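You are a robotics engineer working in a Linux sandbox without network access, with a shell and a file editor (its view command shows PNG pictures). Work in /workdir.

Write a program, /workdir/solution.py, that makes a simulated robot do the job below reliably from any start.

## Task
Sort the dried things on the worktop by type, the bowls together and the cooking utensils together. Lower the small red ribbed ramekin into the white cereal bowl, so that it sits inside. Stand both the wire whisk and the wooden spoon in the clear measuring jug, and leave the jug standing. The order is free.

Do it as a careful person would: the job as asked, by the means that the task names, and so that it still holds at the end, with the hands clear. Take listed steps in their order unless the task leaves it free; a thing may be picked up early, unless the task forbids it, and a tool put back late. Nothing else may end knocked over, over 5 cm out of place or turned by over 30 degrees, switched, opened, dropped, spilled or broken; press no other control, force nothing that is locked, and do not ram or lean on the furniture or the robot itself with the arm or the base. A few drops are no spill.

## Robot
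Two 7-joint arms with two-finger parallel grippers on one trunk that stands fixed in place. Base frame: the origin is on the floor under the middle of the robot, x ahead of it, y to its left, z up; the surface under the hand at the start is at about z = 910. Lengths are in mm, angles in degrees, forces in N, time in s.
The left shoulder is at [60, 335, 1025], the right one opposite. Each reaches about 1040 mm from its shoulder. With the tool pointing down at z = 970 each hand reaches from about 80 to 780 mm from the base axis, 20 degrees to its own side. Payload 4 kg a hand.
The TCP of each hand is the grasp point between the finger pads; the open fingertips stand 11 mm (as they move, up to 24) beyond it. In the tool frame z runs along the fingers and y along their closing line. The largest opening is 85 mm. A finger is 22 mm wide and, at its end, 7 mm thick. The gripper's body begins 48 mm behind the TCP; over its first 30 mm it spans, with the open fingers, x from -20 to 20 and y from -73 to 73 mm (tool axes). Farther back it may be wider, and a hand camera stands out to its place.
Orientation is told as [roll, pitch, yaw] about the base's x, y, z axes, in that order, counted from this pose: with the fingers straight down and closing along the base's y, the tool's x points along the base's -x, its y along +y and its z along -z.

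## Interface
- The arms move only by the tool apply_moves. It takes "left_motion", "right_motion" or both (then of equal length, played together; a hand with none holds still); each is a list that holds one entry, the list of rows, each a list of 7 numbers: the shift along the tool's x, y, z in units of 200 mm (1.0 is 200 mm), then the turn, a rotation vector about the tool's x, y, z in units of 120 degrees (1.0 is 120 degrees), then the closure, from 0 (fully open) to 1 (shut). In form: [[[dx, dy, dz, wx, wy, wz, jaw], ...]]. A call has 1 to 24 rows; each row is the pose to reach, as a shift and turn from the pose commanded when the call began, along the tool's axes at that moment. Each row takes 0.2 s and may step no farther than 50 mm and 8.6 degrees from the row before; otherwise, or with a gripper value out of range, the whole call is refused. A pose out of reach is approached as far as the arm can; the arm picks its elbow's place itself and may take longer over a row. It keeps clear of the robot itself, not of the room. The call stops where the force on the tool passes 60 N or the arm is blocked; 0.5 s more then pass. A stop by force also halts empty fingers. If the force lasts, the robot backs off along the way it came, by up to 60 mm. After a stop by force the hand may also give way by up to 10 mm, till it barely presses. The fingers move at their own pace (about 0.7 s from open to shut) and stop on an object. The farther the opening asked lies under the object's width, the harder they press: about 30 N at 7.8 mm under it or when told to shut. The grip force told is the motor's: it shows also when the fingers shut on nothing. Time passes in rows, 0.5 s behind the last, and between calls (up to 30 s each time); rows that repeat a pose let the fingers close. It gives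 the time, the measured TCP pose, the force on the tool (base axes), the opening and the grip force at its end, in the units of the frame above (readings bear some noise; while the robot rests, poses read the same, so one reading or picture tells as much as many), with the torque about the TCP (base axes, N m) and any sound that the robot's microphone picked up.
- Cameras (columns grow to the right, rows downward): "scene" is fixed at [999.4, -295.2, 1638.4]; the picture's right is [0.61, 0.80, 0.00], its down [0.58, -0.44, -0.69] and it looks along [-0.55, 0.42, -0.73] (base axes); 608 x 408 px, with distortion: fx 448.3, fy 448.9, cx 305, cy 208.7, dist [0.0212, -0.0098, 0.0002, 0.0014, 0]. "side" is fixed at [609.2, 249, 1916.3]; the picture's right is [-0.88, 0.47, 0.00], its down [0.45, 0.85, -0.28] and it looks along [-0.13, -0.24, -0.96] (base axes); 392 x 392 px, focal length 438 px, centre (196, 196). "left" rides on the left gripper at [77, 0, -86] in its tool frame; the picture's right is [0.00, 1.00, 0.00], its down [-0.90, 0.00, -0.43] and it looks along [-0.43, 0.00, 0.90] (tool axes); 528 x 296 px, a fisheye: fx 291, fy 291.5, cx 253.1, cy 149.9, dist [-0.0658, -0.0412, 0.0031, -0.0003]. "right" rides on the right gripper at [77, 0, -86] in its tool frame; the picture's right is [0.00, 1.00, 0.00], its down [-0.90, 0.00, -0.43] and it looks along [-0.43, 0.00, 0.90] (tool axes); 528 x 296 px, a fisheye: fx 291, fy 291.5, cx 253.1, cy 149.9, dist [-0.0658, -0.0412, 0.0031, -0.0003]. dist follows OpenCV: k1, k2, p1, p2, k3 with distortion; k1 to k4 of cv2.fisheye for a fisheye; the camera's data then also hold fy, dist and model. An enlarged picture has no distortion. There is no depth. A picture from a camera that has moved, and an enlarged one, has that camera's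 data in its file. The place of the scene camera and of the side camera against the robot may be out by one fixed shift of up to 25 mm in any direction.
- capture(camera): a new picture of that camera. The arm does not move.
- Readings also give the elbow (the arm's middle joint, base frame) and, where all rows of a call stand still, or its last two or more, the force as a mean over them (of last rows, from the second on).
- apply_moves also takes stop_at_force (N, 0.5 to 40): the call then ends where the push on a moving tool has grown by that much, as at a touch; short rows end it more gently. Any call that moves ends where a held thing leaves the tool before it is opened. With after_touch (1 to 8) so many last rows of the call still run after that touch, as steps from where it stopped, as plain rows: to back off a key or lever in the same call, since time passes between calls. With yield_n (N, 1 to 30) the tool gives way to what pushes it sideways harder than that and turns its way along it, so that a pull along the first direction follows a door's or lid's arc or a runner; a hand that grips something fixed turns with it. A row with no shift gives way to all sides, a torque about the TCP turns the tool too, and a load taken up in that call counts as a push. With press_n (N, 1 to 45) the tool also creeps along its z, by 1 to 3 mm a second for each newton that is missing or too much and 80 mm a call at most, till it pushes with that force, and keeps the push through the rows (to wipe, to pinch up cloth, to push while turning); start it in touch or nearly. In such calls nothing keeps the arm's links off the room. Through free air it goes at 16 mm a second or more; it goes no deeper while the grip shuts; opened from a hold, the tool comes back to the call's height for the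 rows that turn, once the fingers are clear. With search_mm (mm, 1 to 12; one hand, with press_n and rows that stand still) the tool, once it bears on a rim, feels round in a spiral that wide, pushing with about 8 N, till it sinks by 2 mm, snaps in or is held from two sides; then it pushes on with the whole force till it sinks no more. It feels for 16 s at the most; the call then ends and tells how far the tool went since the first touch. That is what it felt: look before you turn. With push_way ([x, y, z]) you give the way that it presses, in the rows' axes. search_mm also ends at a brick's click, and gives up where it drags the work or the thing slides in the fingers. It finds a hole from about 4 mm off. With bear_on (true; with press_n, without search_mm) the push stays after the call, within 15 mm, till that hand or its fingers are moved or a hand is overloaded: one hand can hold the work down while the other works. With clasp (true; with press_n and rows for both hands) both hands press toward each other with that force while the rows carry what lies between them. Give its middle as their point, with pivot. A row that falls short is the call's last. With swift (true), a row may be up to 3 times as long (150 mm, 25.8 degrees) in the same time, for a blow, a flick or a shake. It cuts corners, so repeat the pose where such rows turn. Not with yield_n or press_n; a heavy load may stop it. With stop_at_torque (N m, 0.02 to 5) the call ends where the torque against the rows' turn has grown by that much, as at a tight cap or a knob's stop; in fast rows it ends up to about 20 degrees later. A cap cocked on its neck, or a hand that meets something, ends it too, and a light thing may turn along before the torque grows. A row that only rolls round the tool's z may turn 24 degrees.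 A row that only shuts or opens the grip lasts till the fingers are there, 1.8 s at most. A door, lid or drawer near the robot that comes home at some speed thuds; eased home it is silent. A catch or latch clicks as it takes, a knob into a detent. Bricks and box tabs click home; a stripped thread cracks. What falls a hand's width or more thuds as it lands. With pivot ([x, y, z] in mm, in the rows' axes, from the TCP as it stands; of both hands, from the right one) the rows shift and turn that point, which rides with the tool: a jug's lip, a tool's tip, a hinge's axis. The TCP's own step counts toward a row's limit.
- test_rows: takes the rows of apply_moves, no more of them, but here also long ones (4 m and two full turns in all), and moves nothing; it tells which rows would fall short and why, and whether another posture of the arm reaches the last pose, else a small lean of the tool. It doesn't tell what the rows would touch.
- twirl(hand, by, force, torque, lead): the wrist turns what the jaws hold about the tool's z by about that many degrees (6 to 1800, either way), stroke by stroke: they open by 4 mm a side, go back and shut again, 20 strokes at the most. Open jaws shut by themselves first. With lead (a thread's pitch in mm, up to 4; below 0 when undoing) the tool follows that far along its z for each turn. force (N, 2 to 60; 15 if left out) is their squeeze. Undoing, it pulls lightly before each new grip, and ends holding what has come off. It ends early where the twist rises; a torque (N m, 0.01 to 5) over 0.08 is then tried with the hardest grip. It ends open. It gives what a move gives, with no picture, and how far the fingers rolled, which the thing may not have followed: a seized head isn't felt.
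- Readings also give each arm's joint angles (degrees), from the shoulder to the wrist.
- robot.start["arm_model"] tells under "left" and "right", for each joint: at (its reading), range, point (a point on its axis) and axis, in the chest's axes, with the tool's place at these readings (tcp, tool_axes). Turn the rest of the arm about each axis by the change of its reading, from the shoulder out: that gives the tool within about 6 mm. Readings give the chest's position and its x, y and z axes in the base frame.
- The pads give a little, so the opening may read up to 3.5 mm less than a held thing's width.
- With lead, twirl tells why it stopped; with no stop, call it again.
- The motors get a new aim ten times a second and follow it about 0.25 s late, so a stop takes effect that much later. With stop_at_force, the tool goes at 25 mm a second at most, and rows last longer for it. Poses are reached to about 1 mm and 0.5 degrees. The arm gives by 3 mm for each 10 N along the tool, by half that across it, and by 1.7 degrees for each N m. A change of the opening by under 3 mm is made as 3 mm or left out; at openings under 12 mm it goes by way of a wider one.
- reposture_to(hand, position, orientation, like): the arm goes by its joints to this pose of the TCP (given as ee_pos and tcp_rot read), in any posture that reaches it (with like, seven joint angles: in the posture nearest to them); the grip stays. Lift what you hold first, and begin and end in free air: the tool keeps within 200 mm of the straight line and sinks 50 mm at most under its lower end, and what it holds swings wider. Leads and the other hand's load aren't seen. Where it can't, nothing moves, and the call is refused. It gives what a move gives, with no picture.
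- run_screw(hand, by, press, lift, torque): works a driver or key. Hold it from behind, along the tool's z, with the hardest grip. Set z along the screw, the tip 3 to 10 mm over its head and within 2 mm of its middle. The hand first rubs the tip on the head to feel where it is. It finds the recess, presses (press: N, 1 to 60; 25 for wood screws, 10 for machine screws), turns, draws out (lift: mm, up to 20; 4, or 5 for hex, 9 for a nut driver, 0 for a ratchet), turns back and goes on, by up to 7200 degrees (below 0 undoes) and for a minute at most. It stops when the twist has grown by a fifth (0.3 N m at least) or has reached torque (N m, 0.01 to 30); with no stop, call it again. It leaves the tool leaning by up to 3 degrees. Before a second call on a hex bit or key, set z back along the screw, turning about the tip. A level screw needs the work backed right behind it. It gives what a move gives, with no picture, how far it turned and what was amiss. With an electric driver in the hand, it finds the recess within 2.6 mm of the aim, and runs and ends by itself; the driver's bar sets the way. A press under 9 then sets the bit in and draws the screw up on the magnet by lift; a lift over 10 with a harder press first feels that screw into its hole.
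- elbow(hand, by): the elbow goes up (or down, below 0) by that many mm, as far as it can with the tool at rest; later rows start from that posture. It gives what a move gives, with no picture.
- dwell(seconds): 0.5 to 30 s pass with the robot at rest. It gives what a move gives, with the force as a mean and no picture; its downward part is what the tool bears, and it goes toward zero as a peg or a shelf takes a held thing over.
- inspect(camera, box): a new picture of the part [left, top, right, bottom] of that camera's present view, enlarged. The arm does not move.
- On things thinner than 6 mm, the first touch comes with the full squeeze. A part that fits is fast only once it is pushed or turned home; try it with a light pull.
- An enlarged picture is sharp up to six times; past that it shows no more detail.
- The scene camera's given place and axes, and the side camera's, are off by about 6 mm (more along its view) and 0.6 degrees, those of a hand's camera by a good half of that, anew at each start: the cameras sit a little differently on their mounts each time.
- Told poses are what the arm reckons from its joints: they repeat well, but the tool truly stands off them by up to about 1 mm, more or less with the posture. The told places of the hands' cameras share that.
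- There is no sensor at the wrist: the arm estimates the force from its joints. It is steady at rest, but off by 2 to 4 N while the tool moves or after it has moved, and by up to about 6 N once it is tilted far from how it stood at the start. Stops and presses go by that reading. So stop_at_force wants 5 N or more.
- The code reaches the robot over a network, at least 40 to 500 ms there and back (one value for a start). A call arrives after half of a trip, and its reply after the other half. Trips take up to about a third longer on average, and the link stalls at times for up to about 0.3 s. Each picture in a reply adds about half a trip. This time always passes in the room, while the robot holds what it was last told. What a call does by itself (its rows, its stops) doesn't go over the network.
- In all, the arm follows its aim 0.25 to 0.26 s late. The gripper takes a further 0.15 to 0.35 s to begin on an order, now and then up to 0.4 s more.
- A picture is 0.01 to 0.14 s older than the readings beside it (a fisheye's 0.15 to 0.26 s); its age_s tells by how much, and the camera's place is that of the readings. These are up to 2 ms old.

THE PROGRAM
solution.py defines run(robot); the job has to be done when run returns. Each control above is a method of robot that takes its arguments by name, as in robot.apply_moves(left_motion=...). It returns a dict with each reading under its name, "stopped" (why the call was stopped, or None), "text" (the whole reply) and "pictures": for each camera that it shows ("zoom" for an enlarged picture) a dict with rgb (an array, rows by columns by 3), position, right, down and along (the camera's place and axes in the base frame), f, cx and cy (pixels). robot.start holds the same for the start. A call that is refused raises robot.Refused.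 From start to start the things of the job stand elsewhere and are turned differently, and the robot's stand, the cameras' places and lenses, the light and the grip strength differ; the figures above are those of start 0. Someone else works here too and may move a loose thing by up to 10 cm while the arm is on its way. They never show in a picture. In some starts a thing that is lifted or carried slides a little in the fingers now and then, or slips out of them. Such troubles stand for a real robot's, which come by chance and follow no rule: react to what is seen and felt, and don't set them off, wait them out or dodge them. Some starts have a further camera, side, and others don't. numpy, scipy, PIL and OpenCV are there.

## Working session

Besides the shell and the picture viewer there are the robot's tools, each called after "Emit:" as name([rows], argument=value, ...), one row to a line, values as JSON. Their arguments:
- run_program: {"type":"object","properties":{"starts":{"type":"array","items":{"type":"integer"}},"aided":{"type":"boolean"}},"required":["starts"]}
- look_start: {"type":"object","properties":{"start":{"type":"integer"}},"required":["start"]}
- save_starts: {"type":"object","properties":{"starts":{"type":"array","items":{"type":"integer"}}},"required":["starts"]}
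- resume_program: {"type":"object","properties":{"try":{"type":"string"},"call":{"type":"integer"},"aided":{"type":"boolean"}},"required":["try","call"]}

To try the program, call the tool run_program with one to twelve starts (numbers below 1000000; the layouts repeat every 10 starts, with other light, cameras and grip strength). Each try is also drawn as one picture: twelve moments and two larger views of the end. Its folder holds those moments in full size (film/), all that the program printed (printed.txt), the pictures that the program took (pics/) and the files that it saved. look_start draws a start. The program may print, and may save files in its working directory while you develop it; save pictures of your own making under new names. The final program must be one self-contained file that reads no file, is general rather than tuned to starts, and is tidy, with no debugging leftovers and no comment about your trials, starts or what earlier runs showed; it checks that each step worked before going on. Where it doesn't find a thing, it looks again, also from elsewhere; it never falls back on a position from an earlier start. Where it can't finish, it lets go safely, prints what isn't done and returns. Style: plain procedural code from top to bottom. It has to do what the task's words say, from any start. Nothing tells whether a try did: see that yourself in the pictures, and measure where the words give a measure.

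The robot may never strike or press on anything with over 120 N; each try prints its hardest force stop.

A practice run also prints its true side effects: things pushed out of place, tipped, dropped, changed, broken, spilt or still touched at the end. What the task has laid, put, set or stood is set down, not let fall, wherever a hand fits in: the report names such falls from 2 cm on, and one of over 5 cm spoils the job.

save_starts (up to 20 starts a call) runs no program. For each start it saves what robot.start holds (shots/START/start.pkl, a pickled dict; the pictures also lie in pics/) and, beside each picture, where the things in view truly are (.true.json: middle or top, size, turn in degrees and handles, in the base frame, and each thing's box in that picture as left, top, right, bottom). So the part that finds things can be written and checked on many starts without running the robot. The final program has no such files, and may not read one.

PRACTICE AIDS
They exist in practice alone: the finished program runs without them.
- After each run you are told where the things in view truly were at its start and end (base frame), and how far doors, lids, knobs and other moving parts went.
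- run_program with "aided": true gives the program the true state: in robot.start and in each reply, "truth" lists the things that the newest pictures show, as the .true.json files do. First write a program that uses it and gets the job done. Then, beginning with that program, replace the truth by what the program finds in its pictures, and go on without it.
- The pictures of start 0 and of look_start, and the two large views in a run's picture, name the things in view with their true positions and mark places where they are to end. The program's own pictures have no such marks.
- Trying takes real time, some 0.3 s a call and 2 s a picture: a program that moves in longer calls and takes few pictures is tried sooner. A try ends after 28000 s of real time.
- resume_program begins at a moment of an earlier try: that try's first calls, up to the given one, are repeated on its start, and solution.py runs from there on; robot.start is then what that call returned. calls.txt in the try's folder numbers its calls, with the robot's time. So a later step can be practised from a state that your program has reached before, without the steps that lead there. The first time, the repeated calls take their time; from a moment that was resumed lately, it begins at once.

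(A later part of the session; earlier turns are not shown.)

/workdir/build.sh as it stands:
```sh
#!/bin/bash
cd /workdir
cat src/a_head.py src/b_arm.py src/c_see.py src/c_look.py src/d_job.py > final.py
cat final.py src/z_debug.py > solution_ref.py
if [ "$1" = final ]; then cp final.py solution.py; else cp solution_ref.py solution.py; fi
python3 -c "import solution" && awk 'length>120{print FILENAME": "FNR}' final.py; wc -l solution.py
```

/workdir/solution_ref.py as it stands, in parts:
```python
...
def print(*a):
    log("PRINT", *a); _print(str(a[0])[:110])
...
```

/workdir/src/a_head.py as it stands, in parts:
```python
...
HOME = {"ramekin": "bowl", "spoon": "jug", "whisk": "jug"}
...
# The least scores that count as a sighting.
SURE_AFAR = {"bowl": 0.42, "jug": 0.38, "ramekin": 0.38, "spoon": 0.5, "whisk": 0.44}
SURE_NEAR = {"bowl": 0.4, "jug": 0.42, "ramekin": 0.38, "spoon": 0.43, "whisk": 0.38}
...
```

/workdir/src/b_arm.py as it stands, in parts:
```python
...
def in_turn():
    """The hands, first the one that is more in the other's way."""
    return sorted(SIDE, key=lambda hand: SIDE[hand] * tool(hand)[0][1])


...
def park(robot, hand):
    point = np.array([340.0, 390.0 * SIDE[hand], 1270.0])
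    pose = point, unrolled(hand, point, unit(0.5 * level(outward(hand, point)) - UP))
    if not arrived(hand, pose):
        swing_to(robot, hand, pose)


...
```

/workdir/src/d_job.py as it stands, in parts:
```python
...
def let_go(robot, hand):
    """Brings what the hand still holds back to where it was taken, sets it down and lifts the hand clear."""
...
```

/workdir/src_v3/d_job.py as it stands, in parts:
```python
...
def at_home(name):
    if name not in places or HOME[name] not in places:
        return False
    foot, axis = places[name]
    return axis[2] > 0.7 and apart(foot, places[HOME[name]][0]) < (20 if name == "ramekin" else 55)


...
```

```bash
cd /workdir && cat src/c_see.py src/c_look.py
```

```text
# What the things look like: lines of marks, each (along the axis, towards the camera, sideways)

def ring(s, radius, first=0, last=360):
    a = np.radians(np.linspace(first, last, int(np.radians(last - first) * radius / 6) + 2))
    return np.column_stack([np.full_like(a, s), radius * np.cos(a), radius * np.sin(a)])


def flank(name, first, last, share=0.0, out=0.0):
    """A line along a thing, at this share of its radius and so much farther out."""
    s = np.linspace(first, last, abs(last - first) // 4 + 2)
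    return np.column_stack([s, 0 * s, share * np.interp(s, *PROFILE[name].T) + out])


def flanks(name, first, last, *shares, out=0.0):
    return [flank(name, first, last, side * share, side * out) for share in shares for side in (-1, 1)]


def cue(kind, weight, *lines):
    """The middles and directions of the lines' pieces. A negative weight tells what should not be there."""
    marks = np.concatenate([np.stack([(a[1:] + a[:-1]) / 2, a[1:] - a[:-1]], 1) for a in lines])
    return kind, weight, np.float32(marks)


EDGE, DARKER, RED, WOOD, PALE, MURKY = range(6)
JUG_LEFT, JUG_FOOT, JUG_RIGHT = flank("jug", 132, 0, -1), ring(0, 49, -90, 90), flank("jug", 0, 132, 1)
SPOON_SHAFT = [cue(EDGE, 1, *flanks("spoon", 89, 299, 1)),
               cue(WOOD, -0.4, *flanks("spoon", 89, 299, 1, out=11))]
WHISK_HANDLE = [cue(EDGE, 1, *flanks("whisk", 218, 246, 0.9, 0.4)),
                cue(EDGE, 0.7, *flanks("whisk", 246, 272, 0.9, 0.4)),
                cue(EDGE, -1, *flanks("whisk", 279, 305, 0.9)),
                cue(WOOD, -3, *flanks("whisk", 166, 274, 0.5))]
CUES = {
    "ramekin": [cue(EDGE, 1, ring(45, 44)), cue(RED, 1, ring(42, 44)), cue(RED, -1, ring(46, 18))],
    "upright ramekin": [cue(EDGE, 1, ring(45, 44)),
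                        cue(EDGE, 1, ring(1, 41, -80, 80), *flanks("ramekin", 3, 43, 1)),
                        cue(RED, 1, ring(10, 42, -70, 70), ring(34, 44, -70, 70)),
                        cue(RED, -1, ring(46, 30))],
    "bowl": [cue(EDGE, 1, ring(67, 74, 0, 180)), cue(EDGE, 1, ring(67, 74, 180, 360)), cue(PALE, 1, ring(68, 62))],
    "jug": [cue(EDGE, 1, JUG_LEFT), cue(EDGE, 1, JUG_FOOT), cue(EDGE, 1, JUG_RIGHT), cue(EDGE, 0.4, ring(144, 58)),
            cue(DARKER, 0.7, JUG_LEFT, JUG_RIGHT), cue(DARKER, 1, JUG_FOOT),
            cue(PALE, 1.5, ring(0, 35), ring(0, 62, -80, 80))],
    "spoon": [*SPOON_SHAFT,
              cue(EDGE, 1, *flanks("spoon", 0, 88, 1)),
              cue(WOOD, 0.7, flank("spoon", 0, 299), *flanks("spoon", 15, 70, 0.6))],
    "upright spoon": [*SPOON_SHAFT,
                      cue(WOOD, 1, flank("spoon", 0, 299)),
                      cue(WOOD, 0.4, flank("spoon", 0, 18), flank("spoon", 281, 299)),
                      cue(WOOD, -0.4, flank("spoon", -20, -2), flank("spoon", 301, 319))],
    "whisk": [*WHISK_HANDLE,
              cue(EDGE, 1, *flanks("whisk", 166, 218, 0.9, 0.4)),
              cue(EDGE, 0.7, *flanks("whisk", 0, 38, 1)),
              cue(EDGE, 1.5, *flanks("whisk", 35, 160, 0.9, 0.4)),
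              cue(EDGE, -0.5, *flanks("whisk", 140, 160, 0, out=11)),
              cue(EDGE, -1, *flanks("whisk", 60, 280, 1, out=16), flank("whisk", -45, -8)),
              cue(MURKY, -2, *flanks("whisk", 180, 274, 1, out=12))],
    "upright whisk": [*WHISK_HANDLE,
                      cue(EDGE, 0.4, *flanks("whisk", 166, 218, 0.9, 0.4)),
                      cue(EDGE, 0.4, *flanks("whisk", 0, 38, 1)),
                      cue(EDGE, 1, *flanks("whisk", 35, 100, 0.9, 0.4)),
                      cue(EDGE, 1, *flanks("whisk", 100, 160, 0.9, 0.4)),
                      cue(EDGE, -1, *flanks("whisk", 60, 280, 1, out=10))],
}


# Finding them in pictures

def project(view, points):
    local = (points - view["eye"]) @ view["axes"]
    return view["centre"] + view["f"] * local[..., :2] / np.maximum(local[..., 2:], 1.0)


def prepare(shot, covers):
    """A view: the camera's data, and a pyramid of maps of what is seen, of edges and of colours."""
    view = {"eye": shot["position"], "axes": np.column_stack([shot["right"], shot["down"], shot["along"]]),
            "f": shot["f"], "centre": [shot["cx"], shot["cy"]]}
    view = {key: np.float32(value) for key, value in view.items()}
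    seen = np.ones(shot["rgb"].shape[:2], np.uint8)
    for points in covers:
        if ((points - view["eye"]) @ view["axes"][:, 2]).min() > 20:
            cv2.fillConvexPoly(seen, cv2.convexHull(project(view, points).astype(np.int32)), 0)
    light = np.log(cv2.GaussianBlur(np.float32(shot["rgb"]), (0, 0), 1.0) + 10)
    gx, gy = cv2.Sobel(light, -1, 1, 0) / 8, cv2.Sobel(light, -1, 0, 1) / 8
    xx, yy, xy = (gx * gx).mean(2), (gy * gy).mean(2), (gx * gy).mean(2)
    energy = xx + yy + 0.008 ** 2
    tone = np.dstack([light[..., 0] - light[..., 1], light[..., 1] - light[..., 2], light.mean(2)])
    worktop = np.median(tone[tone[..., 2] >= np.percentile(tone[..., 2], 70)], 0)
    redder, yellower, brighter = np.moveaxis(tone - worktop, 2, 0)
    red = np.clip((redder - 0.6 * yellower - 0.12) / 0.2, 0, 1)
    wood = np.clip(np.minimum(redder - 0.07, (yellower - 0.12) / 2) / 0.07, 0, 1) * (1 - red) * (brighter > -1.1)
    pale = np.clip((0.3 - np.hypot(redder, yellower)) / 0.12, 0, 1) * np.clip((brighter + 1.1) / 0.3, 0, 1)
    maps = np.dstack([np.ones_like(red), (yy - xx) / energy, -2 * xy / energy, gx.mean(2) / np.sqrt(energy),
                      gy.mean(2) / np.sqrt(energy), cv2.dilate(red, np.ones((3, 3))), wood, pale, 1 - pale])
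    view["maps"] = [np.float32(maps * seen[..., None])]
    for _ in range(5):
        view["maps"].append(cv2.pyrDown(view["maps"][-1]))
    return view


def evidence(look, views, foot, axis, blur):
    """For each cue and place: how much of it is in view, and how much of that bears it out."""
    name = look.split()[-1]
    foot, axis = np.float32(foot), np.float32(axis)
    middle = foot + axis * np.float32(LENGTH[name] / 2)
    seen, found = np.zeros((2, len(CUES[look]), len(foot)))
    for view in views:
        distance = np.linalg.norm(middle - view["eye"], axis=1)
        off_centre = np.abs(project(view, middle) - len(view["maps"][0]) / 2).max(1)
        rows = np.flatnonzero(off_centre < len(view["maps"][0]) / 2 + 120 * view["f"] / distance)
        if not len(rows):
            continue
        across = np.cross(axis[rows], (middle[rows] - view["eye"]) / distance[rows, None])
        broadside = (across ** 2).sum(1) if name in UTENSILS else 1.0
        across = np.float32(unit(across))
        basis = np.stack([axis[rows], np.cross(axis[rows], across), across], 1) @ view["axes"]
        origin = ((foot[rows] - view["eye"]) @ view["axes"])[:, None]
        halvings = int(np.clip(np.round(np.log2(1.5 * blur * view["f"] / np.median(distance[rows]))), 0, 5))
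        for k, (kind, _, marks) in enumerate(CUES[look]):
            marks = marks[::int(blur ** 2 / 5 + 1)]
            local = origin + marks[:, 0] @ basis
            ray = local[..., :2] / np.maximum(local[..., 2:], 1)
            pixels = (view["centre"] + view["f"] * ray) / 2 ** halvings
            maps = cv2.remap(view["maps"][halvings], pixels, None, cv2.INTER_LINEAR)
            if kind in (EDGE, DARKER):
                way = marks[:, 1] @ basis
                dx, dy = np.moveaxis(unit(way[..., :2] - ray * way[..., 2:]), 2, 0)
            if kind == EDGE:
                value = maps[..., 1] * (dx * dx - dy * dy) + maps[..., 2] * 2 * dx * dy
            elif kind == DARKER:
                value = maps[..., 3] * dy - maps[..., 4] * dx
            else:
                value = maps[..., 3 + kind]
            seen[k, rows] += broadside * maps[..., 0].mean(1)
            found[k, rows] += broadside * value.mean(1)
    return seen, np.clip(found / (seen + 1e-3), 0, 0.95)


def match(look, views, foot, axis, blur):
    """A score from 0 to 1 for each place: the geometric mean of the cues, lowered where little is in view."""
    weights = np.array([weight for _, weight, _ in CUES[look]])[:, None]
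    doubt = (0.12 if len(views) < 3 else 0.3) * weights[weights > 0].sum()
    scores = []
    for rows in np.array_split(np.arange(len(foot)), len(foot) // 8000 + 1):
        seen, share = evidence(look, views, foot[rows], axis[rows], blur)
        total = (np.abs(weights) * seen * np.log(np.where(weights > 0, share + 0.05, 1 - share))).sum(0)
        scores.append(np.exp((total + doubt * np.log(0.1)) / ((np.maximum(weights, 0) * seen).sum(0) + doubt)))
    return np.concatenate(scores)


def fit(look, views, place_of, middle, reach, steps):
    """Tries a grid of parameters and climbs from its peaks. Gives (score, place) for each, the best first."""
    steps = np.array(steps, float)
    ranges = [m + np.arange(-r, r + s / 2, s) for m, r, s in zip(middle, reach, steps)]
    grid = np.stack(np.meshgrid(*ranges, indexing="ij"), -1)
    scores = match(look, views, *place_of(grid.reshape(-1, len(steps))), steps[0] / 2).reshape(grid.shape[:-1])
    peak = scores == maximum_filter(scores, 3)
    best = grid[peak][np.argsort(-scores[peak])[:30]]
    moves = np.array(list(itertools.product((0, -1, 1), repeat=len(steps))))
    for share in np.repeat([0.5, 0.25, 0.125], 4):
        tries = best[:, None] + moves * steps * share
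        blur = max(0.6 * share * steps[0], 1.2 if len(views) == 1 else 2.0)
        scores = match(look, views, *place_of(tries.reshape(-1, len(steps))), blur).reshape(len(best), -1)
        best = tries[np.arange(len(best)), scores.argmax(1)]
    return sorted(zip(scores.max(1), zip(*place_of(best))), key=lambda found: -found[0])


def fit_resting(name, views, near=None):
    """Fits a vessel that stands on the worktop or in the bowl, or a utensil that lies on the worktop."""
    def standing(q):
        nested = name == "ramekin" and "bowl" in places and apart(q, places["bowl"][0][:2]) < 60
        return np.column_stack([q, TOP + BOWL_SEAT * nested + 0 * q[:, 0]]), np.tile(UP, (len(q), 1))

    def lying(q):
        height, flat, overhanging = LYING[name]
        axis = unit(level(q[:, 2]) + UP * np.tan(np.radians(np.clip(flat + q[:, 3:], flat, overhanging))))
        return np.column_stack([q[:, :2] - 150 * axis[:, :2], TOP + height - 230 * axis[:, 2]]), axis

    if name in UTENSILS and near:
        middle = near[0] + 150 * near[1]
        found = fit(name, views, lying, [*middle[:2], heading(near[1]), 0], [112, 112, 32, 0], [8, 8, 4, 4])
    elif name in UTENSILS:
        found = fit(name, views, lying, [560, -10, 0, 0], [384, 420, 180, 0], [12, 12, 6, 4])
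    elif near:
        found = fit(name, views, standing, near[0][:2], [114, 114], [6, 6])
    else:
        found = fit(name, views, standing, [630, 10], [400, 400], [8, 8])
    other, least = LOOKALIKE.get(name, (None, 0))
    if other not in places:
        return found
    line = places[other][0] + np.outer(np.linspace(0, LENGTH[other], 30), places[other][1])
    return [(score, (foot, axis)) for score, (foot, axis) in found
            if apart(line, foot + axis * LENGTH[name] / 2).min() > least]


def fit_in_jug(name, views):
    """Fits a utensil that reaches from the jug's floor out through its mouth."""
    def inside(q, radius, height):
        q = q / np.maximum(np.linalg.norm(q, axis=1, keepdims=True) / radius, 1)
        return places["jug"][0] + np.insert(q, 2, height, axis=1)

    def leaning(q):
        foot = inside(q[:, :2], 46, JUG_FLOOR + 1)
        return foot, unit(inside(q[:, 2:], 62, 145) - foot)

    return fit("upright " + name, views, leaning, [0, 0, 0, 0], [40, 40, 56, 56], [8, 8, 8, 8])


def fit_held(name, views, hand, held):
    """Fits a thing that may have slid and swung between the flat pads of the fingers."""
    def slid(q):
        pinch = UP * 12
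        swing = Rotation.from_euler("y", q[:, 2:], degrees=True)
        foot = pinch + swing.apply(held[0] - pinch) + np.insert(q[:, :2], 1, 0, axis=1)
        return point + foot @ axes.T, swing.apply(held[1]) @ axes.T

    point, axes = tool(hand)
    return fit("upright " + name, views, slid, [0, 0, 0], [48, 24, 57], [6, 6, 3])


# Looking

def finger_covers(hand):
    """The corners of the hand's two fingers, which hide what lies behind them."""
    point, axes = tool(hand)
    opening = readings[hand + "_opening"]
    half, tip = opening / 2, 25 - 13 * (opening / 85) ** 2
    corners = np.array([[12, half - 1, tip], [-12, half - 1, tip], [12, half + 9, tip], [14, half + 22, -18],
                        [16, 76, -50], [-12, half - 3, -50]])
    return [point + (corners * [1, side, 1]) @ axes.T for side in (-1, 1)]


def picture(robot, hand, target=None, span=1000.0):
    """A square view from the hand's camera: its middle, or what lies within span of the target."""
    lens = robot.start["pictures"][hand]
    height, width = lens["rgb"].shape[:2]
    point, axes = tool(hand)
    ray = UP if target is None else EYE_AXES.T @ (axes.T @ (target - point) - EYE)
    half = min(lens["f"] * np.arctan2(span, np.linalg.norm(ray)), height / 2)
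    middle = [lens["cx"], lens["cy"]] + lens["f"] * np.radians(angle_between(ray, UP)) * unit(ray[:2])
    middle = np.clip(middle, half, [width - half, height - half])
    reply = robot.inspect(camera=hand, box=np.r_[middle - half, middle + half].round().astype(int).tolist())
    return prepare(reply["pictures"]["zoom"], finger_covers("left") + finger_covers("right"))


def shift(name, a, b):
    """How far two places of a thing differ, a degree counting as a millimetre."""
    s = GRIP_AT.get(name, 0.0)
    return np.hypot(apart(a[0] + s * a[1], b[0] + s * b[1]), angle_between(a[1], b[1]))


def at_home(name):
    if name not in places or HOME.get(name) not in places:
        return False
    foot, axis = places[name]
    return axis[2] > 0.7 and apart(foot, places[HOME[name]][0]) < (40 if name == "ramekin" else 60)


def search(name, views, lead):
    """The place of a thing anywhere on the worktop, if it fits well and leads its rivals by this factor."""
    found = fit_resting(name, views)
    rival = max([score for score, place in found if shift(name, place, found[0][1]) > 30], default=0)
    if found and found[0][0] > max(SURE_AFAR[name], lead * rival):
        return found[0][1]
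    return None


def survey(robot):
    """Looks over the worktop with both hands, and from further places as long as a thing is missing."""
    views = []
    for eye_x, eye_y, aim_x, aim_y in SURVEY:
        for hand in in_turn():
            eye, aim = np.array([[eye_x, eye_y, TOP + 485], [aim_x, aim_y, TOP]]) * [1, SIDE[hand], 1]
            swing_to(robot, hand, aimed(eye, aim))
        views += [picture(robot, hand) for hand in SIDE]
        if len(views) < 4:
            continue
        for name in PROFILE:
            if not at_home(name):
                places.pop(name, None)
                place = search(name, views, 1.1 if len(views) < 2 * len(SURVEY) else 1.0)
                if place:
                    places[name] = place
        if len(places) == len(PROFILE):
            return
    if "jug" in places and not all(name in places for name in UTENSILS):
        check_jug(robot)


def look_again(robot, hand, name):
    """Updates a resting thing from the hand's camera. Tells how far it has moved: infinity, if it is not seen."""
    before = places[name]
    for _ in range(3):
        last = places[name]
        view = picture(robot, hand) if name in HOME else picture(robot, hand, last[0] + UP * 70, 170.0)
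        found = [(score * (1.15 if shift(name, place, last) < 25 else 1), place)
                 for score, place in fit_resting(name, [view], last) if score > SURE_NEAR[name]]
        if found:
            places[name] = max(found, key=lambda each: each[0])[1]
            if shift(name, places[name], last) < 10:
                return shift(name, places[name], before)
    return np.inf


def watch_pose(hand, foot, direction, round_by, height):
    """A pose that looks at this height over the foot, from about so many degrees round from the direction."""
    middle = foot - level(direction) * 40
    for distance, further in itertools.product((400, 330, 260), (0, 10, -10, 20, -20, 30, -30)):
        eye = middle + level(direction + SIDE[hand] * (round_by + further)) * distance + UP * 440
        pose = aimed(eye, middle + UP * height)
        if posture(hand, pose):
            return pose
    raise RuntimeError(f"the {hand} hand has no place to watch from")


def watch(robot, hand, name, held):
    """Has the other hand look at a held thing and its vessel. Gives its place in the hand, and the vessel's shift.

    A small shift is put down to the watching camera, and is taken off what that camera tells of the held thing.
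    """
    watcher, vessel = OTHER[hand], HOME[name]
    known = places[vessel]
    moved = look_again(robot, watcher, vessel)
    if moved == np.inf:
        raise RuntimeError(f"lost sight of the {vessel}")
    foot, axis = in_room(hand, held)
    view = picture(robot, watcher, foot + axis * LENGTH[name] / 2, LENGTH[name] / 2 + 110)
    if moved < 15:
        view["eye"] += known[0] - places[vessel][0]
        places[vessel], moved = known, 0.0
    score, place = fit_held(name, [view], hand, held)[0]
    if score < SURE_UPRIGHT[name]:
        raise RuntimeError(f"the {name} is not seen in the {hand} hand")
    return in_tool(hand, place), moved


def check_jug(robot):
    """Looks at the jug from the robot's side and notes which of the utensils stand in it."""
    jug = places["jug"][0]
    hand = min(SIDE, key=lambda h: apart(jug, SHOULDER[h]))
    sought = [name for name in UTENSILS if name not in places or at_home(name)]
    for name in sought:
        places.pop(name, None)
    park(robot, OTHER[hand])
    views = []
    for round_by in (180, 145, 215):
        swing_to(robot, hand, watch_pose(hand, jug, outward(hand, jug), round_by, 230))
        views.append(picture(robot, hand, jug + UP * 140, 220.0))
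        if len(views) < 2:
            continue
        for score, place in fit_resting("jug", views, places["jug"])[:1]:
            if score > SURE_NEAR["jug"]:
                places["jug"] = place
        for name in sought:
            score, place = fit_in_jug(name, views)[0]
            if score > SURE_UPRIGHT[name]:
                places[name] = place
        if all(name in places for name in sought):
            return
```

```bash
cd /workdir && cat src/d_job.py src/z_debug.py
```

```text
# Taking hold

def wall_grip(foot, direction, tilt, side):
    """The pose that pinches the wall of a ramekin at foot, leaning so that it points along the direction."""
    axes = turn(level(direction + 90), -tilt) @ frame(-UP, level(direction))
    tips = foot + level(direction + 90 * side) * 42 + UP * (28 + 5 * np.sin(np.radians(tilt)))
    return tips - FINGERTIP * axes[:, 2], axes


def handle_grip(name, pitch, roll):
    """The pose that pinches a lying utensil's handle, with the camera towards the handle's end."""
    foot, axis = places[name]
    back = level(heading(axis))
    axes = turn(back, roll) @ turn(np.cross(UP, back), pitch) @ frame(-UP, back)
    middle = foot + GRIP_AT[name] * axis
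    lowest = max(middle[2] - 14, TOP + 1.5) + 11 * abs(axes[2, 0]) + 14 * abs(axes[2, 1])
    return middle + axes[:, 2] * ((lowest - middle[2]) / axes[2, 2] - FINGERTIP), axes


def ramekin_plans():
    """Ways to take the ramekin and set it in the bowl, the plainest first: (gap, hand, grip, (tilt, side))."""
    ramekin, bowl = places["ramekin"][0], places["bowl"][0]
    for hand in sorted(SIDE, key=lambda h: apart(bowl, SHOULDER[h])):
        for tilt, side, swivel in itertools.product((10, 20, 30, 40, 50), (SIDE[hand], -SIDE[hand]),
                                                    (0, 45, -45, 90, -90)):
            grip = wall_grip(ramekin, outward(hand, ramekin) + swivel, tilt, side)
            seat = wall_grip(bowl + UP * BOWL_SEAT, outward(hand, bowl), tilt, side)
            steeper = wall_grip(bowl + UP * (BOWL_SEAT + 85), outward(hand, bowl), tilt - 10, side)
            if all(posture(hand, pose) for pose in (grip, raised(grip, 120), seat, steeper)):
                gap = min(clearance([grip], 40, ["ramekin"]), clearance([seat], 16, ["ramekin", "bowl"]))
                yield gap, hand, grip, (tilt, side)


def utensil_plans(name):
    """Ways to take a lying utensil, the plainest first."""
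    hands = sorted(SIDE, key=lambda h: apart(places["jug"][0], SHOULDER[h]))
    for pitch, roll in ((0, 0), (15, 0), (0, 12), (0, -12), (-15, 0), (28, 0), (0, 24), (0, -24), (-28, 0)):
        for hand in hands:
            grip = handle_grip(name, pitch, roll)
            if posture(hand, grip) and posture(hand, raised(grip, 120)):
                yield clearance([grip], 45, [name]), hand, grip, None


def plan(name, hands=tuple(SIDE)):
    """The first way with room to spare, or else the one with most room."""
    best = None
    for way in ramekin_plans() if name == "ramekin" else utensil_plans(name):
        if way[1] in hands:
            if way[0] > 10:
                return way[1:]
            if best is None or way[0] > best[0]:
                best = way
    if best is None or best[0] < -12:
        raise RuntimeError(f"no way to take the {name}")
    return best[1:]


def high_over(hand, grip):
    return next(raised(grip, by) for by in (200, 160, 120) if by == 120 or posture(hand, raised(grip, by)))


def pick_up(robot, name):
    """Comes down on the thing in stages, looking at each, and shuts the hand on it."""
    hand, grip, how = plan(name)
    park(robot, OTHER[hand])
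    swing_to(robot, hand, high_over(hand, grip))
    for attempt in range(5):
        jaws[hand] = 0.0
        move(robot, hand, [raised(grip, 120)])
        moved = look_again(robot, hand, name)
        if moved == np.inf:
            raise RuntimeError(f"lost sight of the {name}")
        hand, grip, how = plan(name, [hand])
        if moved < 25:
            jaws[hand] = 1 - (40 if name == "ramekin" else 45) / 85
            move(robot, hand, [raised(grip, 100), raised(grip, 55)])
            moved = look_again(robot, hand, name)
            hand, grip, how = plan(name, [hand])
            if moved < 20 or (moved == np.inf and attempt > 1):
                break
            rise_to(robot, hand, grip[0][2] + 120)
    else:
        raise RuntimeError(f"the {name} is not seen in one place")
    move(robot, hand, [raised(grip, 55)])
    if feel(robot, hand, grip, 8.0) > 4:
        raise RuntimeError(f"the fingers met something on their way round the {name}")
    holding[hand] = [grip]
    opening = set_opening(robot, hand, 0.0)
    if not GRIP_WIDTH[name][0] < opening < GRIP_WIDTH[name][1]:
        raise RuntimeError(f"the fingers shut to {opening} mm on the {name}")
    return hand, how, in_tool(hand, places.pop(name))


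def let_go(robot, hand):
    """Brings what the hand still holds back to where it was taken, sets it down and lifts the hand clear."""
    way = holding.get(hand)
    if way and set_opening(robot, hand, 0.0) > 2.5 and not arrived(hand, way[0]):
        rise_to(robot, hand, way[-1][0][2])
        move(robot, hand, [way[-1]], 25.0, 5.0)
        while len(way) > 2:
            way.pop()
            swing_to(robot, hand, way[-1])
        feel(robot, hand, way[0], 8.0)
    if way:
        set_opening(robot, hand, 40.0)
        del holding[hand]
    rise_to(robot, hand, TOP + 200)
    set_opening(robot, hand, 85.0)


# The two kinds of job

def holding_pose(held, foot, axis, direction):
    """The tool pose that brings the held thing to (foot, axis), with the fingers closing across the direction."""
    axes = frame(axis, level(direction + 90)) @ frame(held[1], [0, -1, 0]).T
    return foot - axes @ held[0], axes


def lower(robot, hand, seat, leeway):
    """Lowers a held thing till it bears. Tells whether it did so, and no higher than the leeway over its seat."""
    return 1.5 < feel(robot, hand, raised(seat, -25)) < 25 + leeway


def nest_ramekin(robot):
    """Carries the ramekin over the bowl and lowers it till it bears, while the other hand watches."""
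    hand, (tilt, side), held = pick_up(robot, "ramekin")
    watcher, bowl = OTHER[hand], places["bowl"][0]
    seat = wall_grip(bowl + UP * BOWL_SEAT, outward(hand, bowl), tilt, side)
    low_way = [raised(tool(hand), 90), raised(seat, 75)]
    rims = [[*(held[0] + held[1] * 23 + 25 * level(a)), 25] for a in range(0, 360, 60)]
    extra = 0 if clearance(path(hand, low_way, 20.0, 7.0), 8, ["bowl"], rims) > 0 else 85
    holding[hand].append(raised(low_way[0], extra))
    move(robot, hand, [raised(pose, extra) for pose in low_way], 20.0, 5.0)
    swing_to(robot, watcher, watch_pose(watcher, bowl, outward(hand, bowl), 110, 140))
    for _ in range(4):
        held, moved = watch(robot, hand, "ramekin", held)
        bowl = places["bowl"][0]
        seat = holding_pose(held, bowl + UP * BOWL_SEAT, UP, outward(hand, bowl))
        move(robot, hand, [raised(seat, 75)], 20.0, 5.0)
        if not moved:
            if lower(robot, hand, seat, 20):
                break
            move(robot, hand, [raised(seat, 75)], 20.0)
    else:
        raise RuntimeError("the ramekin would not go down into the bowl")
    set_opening(robot, hand, 17.0)
    del holding[hand]
    rise_to(robot, hand, seat[0][2] + 95)
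    set_opening(robot, hand, 85.0)
    places["ramekin"] = bowl + UP * BOWL_SEAT, UP
    if look_again(robot, hand, "ramekin") == np.inf or not at_home("ramekin"):
        del places["ramekin"]
        raise RuntimeError("the ramekin is not seen in the bowl")


def bring_upright(robot, hand, held):
    """Lifts a utensil and turns it, well clear of the jug, to hang head down before it."""
    jug = places["jug"][0]
    direction = outward(hand, jug)
    middle = SHOULDER[hand] + level(direction - 6 * SIDE[hand]) * min(480, apart(jug, SHOULDER[hand]) - 250)
    middle[2] = TOP + 280
    holding[hand].append(high_over(hand, tool(hand)))
    move(robot, hand, holding[hand][-1:], 18.0, 5.0)
    for pose in ((middle, unrolled(hand, middle, -UP)),
                 holding_pose(held, jug + UP * 190 - level(direction) * 190, UP, direction)):
        swing_to(robot, hand, pose)
        holding[hand].append(pose)


def stand_utensil(robot, name):
    """Lowers a utensil to the jug's floor and leans it towards the rim, while the other hand watches."""
    hand, _, held = pick_up(robot, name)
    watcher, jug = OTHER[hand], places["jug"][0]
    bring_upright(robot, hand, held)
    swing_to(robot, watcher, watch_pose(watcher, jug, outward(hand, jug), 110, 255))
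    ahead, aside, lean_ahead, lean_aside, ball = STANCE[name]
    for attempt, dodge in enumerate((0, 0, 12, -12, 0, 12)):
        last = held
        held, moved = watch(robot, hand, name, held)
        if -held[0] @ held[1] < 150 or angle_between(held[1], [1, 0, 0]) > 50:
            raise RuntimeError(f"the {name} has slid too far in the fingers")
        jug = places["jug"][0]
        direction = outward(hand, jug)
        forward, sideways = level(direction), level(direction + 90 * SIDE[hand])
        mouth = holding_pose(held, jug + forward * min(ahead, 15) + UP * 130, UP, direction)
        if attempt and not moved and np.linalg.norm(held[0] - last[0]) < 20:
            spot = jug + UP * JUG_FLOOR + forward * ahead + sideways * dodge
            seat = holding_pose(held, spot, UP + forward * lean_ahead / 2, direction)
            move(robot, hand, [raised(mouth, 50), mouth, raised(seat, 90)], 20.0)
            if lower(robot, hand, seat, 18 + 3 * attempt):
                break
            move(robot, hand, [raised(seat, 90), mouth], 20.0)
        move(robot, hand, [raised(mouth, 55)], 25.0, 5.0)
    else:
        raise RuntimeError(f"the {name} would not go down into the jug")
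    centre = in_room(hand, held)[0] + UP * (ball + 3) + sideways * (aside - dodge)
    lean = unit(UP + forward * lean_ahead + sideways * lean_aside)
    move(robot, hand, [raised(tool(hand), 3), holding_pose(held, centre - lean * ball, lean, direction)], degrees=3.0)
    set_opening(robot, hand, 48.0)
    del holding[hand]
    point, axes = tool(hand)
    point = point - axes[:, 2] * 60
    move(robot, hand, [(point, axes), (point - forward * 50 + UP * 110, axes)], 20.0)
    set_opening(robot, hand, 85.0)
    check_jug(robot)
    if not at_home(name):
        raise RuntimeError(f"the {name} is not seen in the jug")


def run(robot):
    warnings.filterwarnings("ignore", "Gimbal lock")
    readings.update(robot.start)
    tries = dict.fromkeys(HOME, 0)
    for _ in range(20):
        try:
            for hand in SIDE:
                if jaws[hand] or tool(hand)[0][2] < TOP + 180:
                    let_go(robot, hand)
            to_do = [name for name in HOME if not at_home(name) and tries[name] < 6]
            if not to_do:
                break
            survey(robot)
            for name in to_do:
                tries[name] += 1
                if name not in places or HOME[name] not in places or at_home(name):
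                    continue
                if name == "ramekin":
                    nest_ramekin(robot)
                else:
                    stand_utensil(robot, name)
        except (RuntimeError, robot.Refused) as trouble:
            print(f"Starting afresh: {trouble}")
    for name in HOME:
        if not at_home(name):
            print(f"Not done: the {name} is not seen in the {HOME[name]}.")
    for hand in in_turn():
        park(robot, hand)


# ---- development only
import pickle, sys, time, traceback
TRUTH = {}
PICS = []
LOG = []
TRUE_NAME = {"ramekin": "ramekin", "bowl": "cereal bowl", "jug": "measuring jug top", "spoon": "wooden spoon", "whisk": "whisk"}
def true_place(name, T=None):
    t = (T or TRUTH).get(TRUE_NAME[name])
    if t is None: return None
    if name == "jug":
        return np.array([*t["top"][:2], TOP]), UP
    c = np.array(t["centre"])
    if name in UTENSILS:
        h = np.array(t["handles"][0])
        d = unit(h - c)
        if name == "whisk":
            if t["tilt"] < 2: d = unit(-level(t["yaw"]) - 0.073 * UP)
            elif holding and "whisk" not in places:
                A = tool(next(iter(holding)))[1]
                d = turn(A[:, 1], 4.9) @ d
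            return h - d * 224, d
        if abs(c[2] - h[2]) < 4: d = -level(t["yaw"])
        return h - d * 209, d
    return c - UP * PROFILE[name][-1, 0] / 2, UP
def log(*a):
    LOG.append(f"{readings.get('time', 0):6.1f} " + " ".join(str(np.round(x, 1).tolist()) if isinstance(x, (np.ndarray, float)) else str(x) for x in a))
def stack():
    return ">".join(f.name for f in traceback.extract_stack() if f.name in ("survey", "pick_up", "nest_ramekin", "stand_utensil", "look_again", "watch", "check_jug", "let_go"))
def local(key):
    f = sys._getframe(2)
    while f:
        if f.f_locals.get(key) is not None and f.f_code.co_name not in ("keep", "call"): return f.f_locals[key]
        f = f.f_back
def keep(r, hand):
    now = {t["name"] + ("" if "centre" in t else " top"): t for t in r.get("truth", [])}
    TRUTH.update(now)
    p = dict(list(r["pictures"].values())[0])
    p["jpg"] = cv2.imencode(".png", p.pop("rgb"))[1]
    PICS.append(dict(p, hand=hand, held=local("held"), tag=stack(), name=local("name"), truth=dict(TRUTH), now=list(now), places=dict(places), holding=list(holding), fits=[],
                     readings={k: v for k, v in readings.items() if k not in ("pictures", "truth", "text", "arm_model")}))
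_fit = fit
def fit(look, views, *a):
    found = _fit(look, views, *a)
    name = look.split()[-1]
    F = found
    if look in LOOKALIKE and LOOKALIKE[look][0] in places:
        other, least = LOOKALIKE[look]
        line = places[other][0] + np.outer(np.linspace(0, LENGTH[other], 30), places[other][1])
        F = [f for f in found if apart(line, f[1][0] + f[1][1] * LENGTH[name] / 2).min() > least] or found
    t = true_place(name)
    s, p = F[0]
    rival = next((f for f in F if max(np.linalg.norm(f[1][0] - p[0]), angle_between(f[1][1], p[1])) > 30), (0, p))
    PICS[-1]["fits"].append(dict(look=look, n=len(views), found=F[:12], true=t, tag=stack()))
    log("FIT", len(PICS) - 1, stack().split(">")[-1], look, len(views), f"{s:.2f}/{rival[0]:.2f}", p[0].round(), np.round(p[1], 2).tolist(),
        *(["err", (p[0] - t[0]).round(), round(angle_between(p[1], t[1]), 1)] if t else []))
    return found
_run = run
_print = print
def print(*a):
    log("PRINT", *a); _print(str(a[0])[:110])
class Spy:
    def __init__(self, robot):
        self.robot = robot; self.Refused = robot.Refused; self.start = robot.start
    def __getattr__(self, k):
        fn = getattr(self.robot, k)
        def call(**kw):
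            try:
                r = fn(**kw)
            except self.Refused as e:
                log("REFUSED", k, stack(), e); raise
            if k == "inspect":
                keep(r, kw["camera"])
            if k in ("apply_moves", "reposture_to"):
                h = kw.get("hand") or ("left" if "left_motion" in kw else "right")
                extra = [l for l in r["text"].split("\n") if not l.startswith(("time", "left_", "right_", "chest", "left joints", "right joints", "truth", "stopped"))]
                log(k[:5], h, f"t={r['time']}", np.array(r[h + "_ee_pos"]), np.round(r[h + "_joint angles"]).astype(int).tolist(), "op", r[h + "_opening"], r[h + "_grip_force"], (r["stopped"] or "")[:75], str(extra)[:150] if extra else "")
            return r
        return call
def run(robot):
    t0 = time.time(); c0 = time.process_time()
    for t in robot.start.get("truth", []):
        TRUTH[t["name"] + ("" if "centre" in t else " top")] = t
    try:
        _run(Spy(robot))
    finally:
        log("real", time.time() - t0, "cpu", time.process_time() - c0)
        open("log.txt", "w").write("\n".join(LOG) + "\n")
        pickle.dump(PICS, open("pics.pkl", "wb"))
```

```bash
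cd /workdir && cp -r src src_v4 && python3 - <<'E'
import re
p='src/a_head.py'; s=open(p).read()
s=s.replace('"spoon": 0.5, "whisk": 0.44}','"spoon": 0.5, "whisk": 0.47}')
open(p,'w').write(s)
p='src/d_job.py'; s=open(p).read()
old=s[s.index('    for name in HOME:\n        if not at_home(name):\n            print(f"Not done'):]
new='''    for hand in in_turn():
        try:
            if hand in holding:
                let_go(robot, hand)
            park(robot, hand)
        except (RuntimeError, robot.Refused) as trouble:
            print(f"The {hand} hand is not parked: {trouble}")
    for name in HOME:
        if not at_home(name):
            print(f"Not done: the {name} is not seen in the {HOME[name]}.")
'''
s=s.replace(old,new)
open(p,'w').write(s)
E
./build.sh && cat troubles.py | head -40; ls runs | tail -30
```

```text
989 solution.py
import sys, glob, pickle, numpy as np
import solution_ref as S
for d in sys.argv[1:]:
    P = pickle.load(open(d + "/pics.pkl", "rb"))
    out = []
    last = {}
    for i, p in enumerate(P):
        T = p["truth"]
        for n in S.PROFILE:
            if S.TRUE_NAME[n] not in p["now"]: continue
            pl = S.true_place(n, T)
            if p["holding"] and n not in p["places"]:
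                h = p["holding"][0]
                S.readings.update(p["readings"])
                ht = S.in_tool(h, pl)
                if n == "ramekin":
                    c = S.in_tool(h, (np.array(T["ramekin"]["centre"]), S.UP))[0]
                    out.append(f"  {i} held ramekin centre in tool {np.round(c)} tilt {T['ramekin']['tilt']}")
                else:
                    g = ht[0] + S.GRIP_AT[n] * ht[1]
                    out.append(f"  {i} held {n} grip pt {np.round(g)} pivot {np.degrees(np.arctan2(-ht[1][2], ht[1][0])):.0f}")
                last.pop(n, None)
                continue
            if n in last and np.linalg.norm(last[n][0] - pl[0]) > 9 and pl[1][2] < 0.5 + (n not in S.UTENSILS):
                out.append(f"  {i} MOVED {n} by {np.round(pl[0] - last[n][0])} turn {S.angle_between(pl[1], last[n][1]):.0f} [{p['tag'][-22:]} {p['name']}]")
            last[n] = pl
    o2 = []
    for o in out:
        if not o2 or o2[-1].split(None,1)[1] != o.split(None,1)[1]: o2.append(o)
    print(d, "grip", max(p["readings"]["left_grip_force"] for p in P), "|".join(o2))
006_start20
006_start21
006_start22
006_start6
007_start13
007_start17
008_start23
008_start24
008_start25
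008_start26
008_start27
008_start28
008_start29
008_start30
008_start31
008_start32
008_start33
008_start34
009_start25
009_start28
009_start32
009_start33
009_start34
009_start35
009_start36
009_start37
009_start38
009_start39
009_start40
009_start41
```

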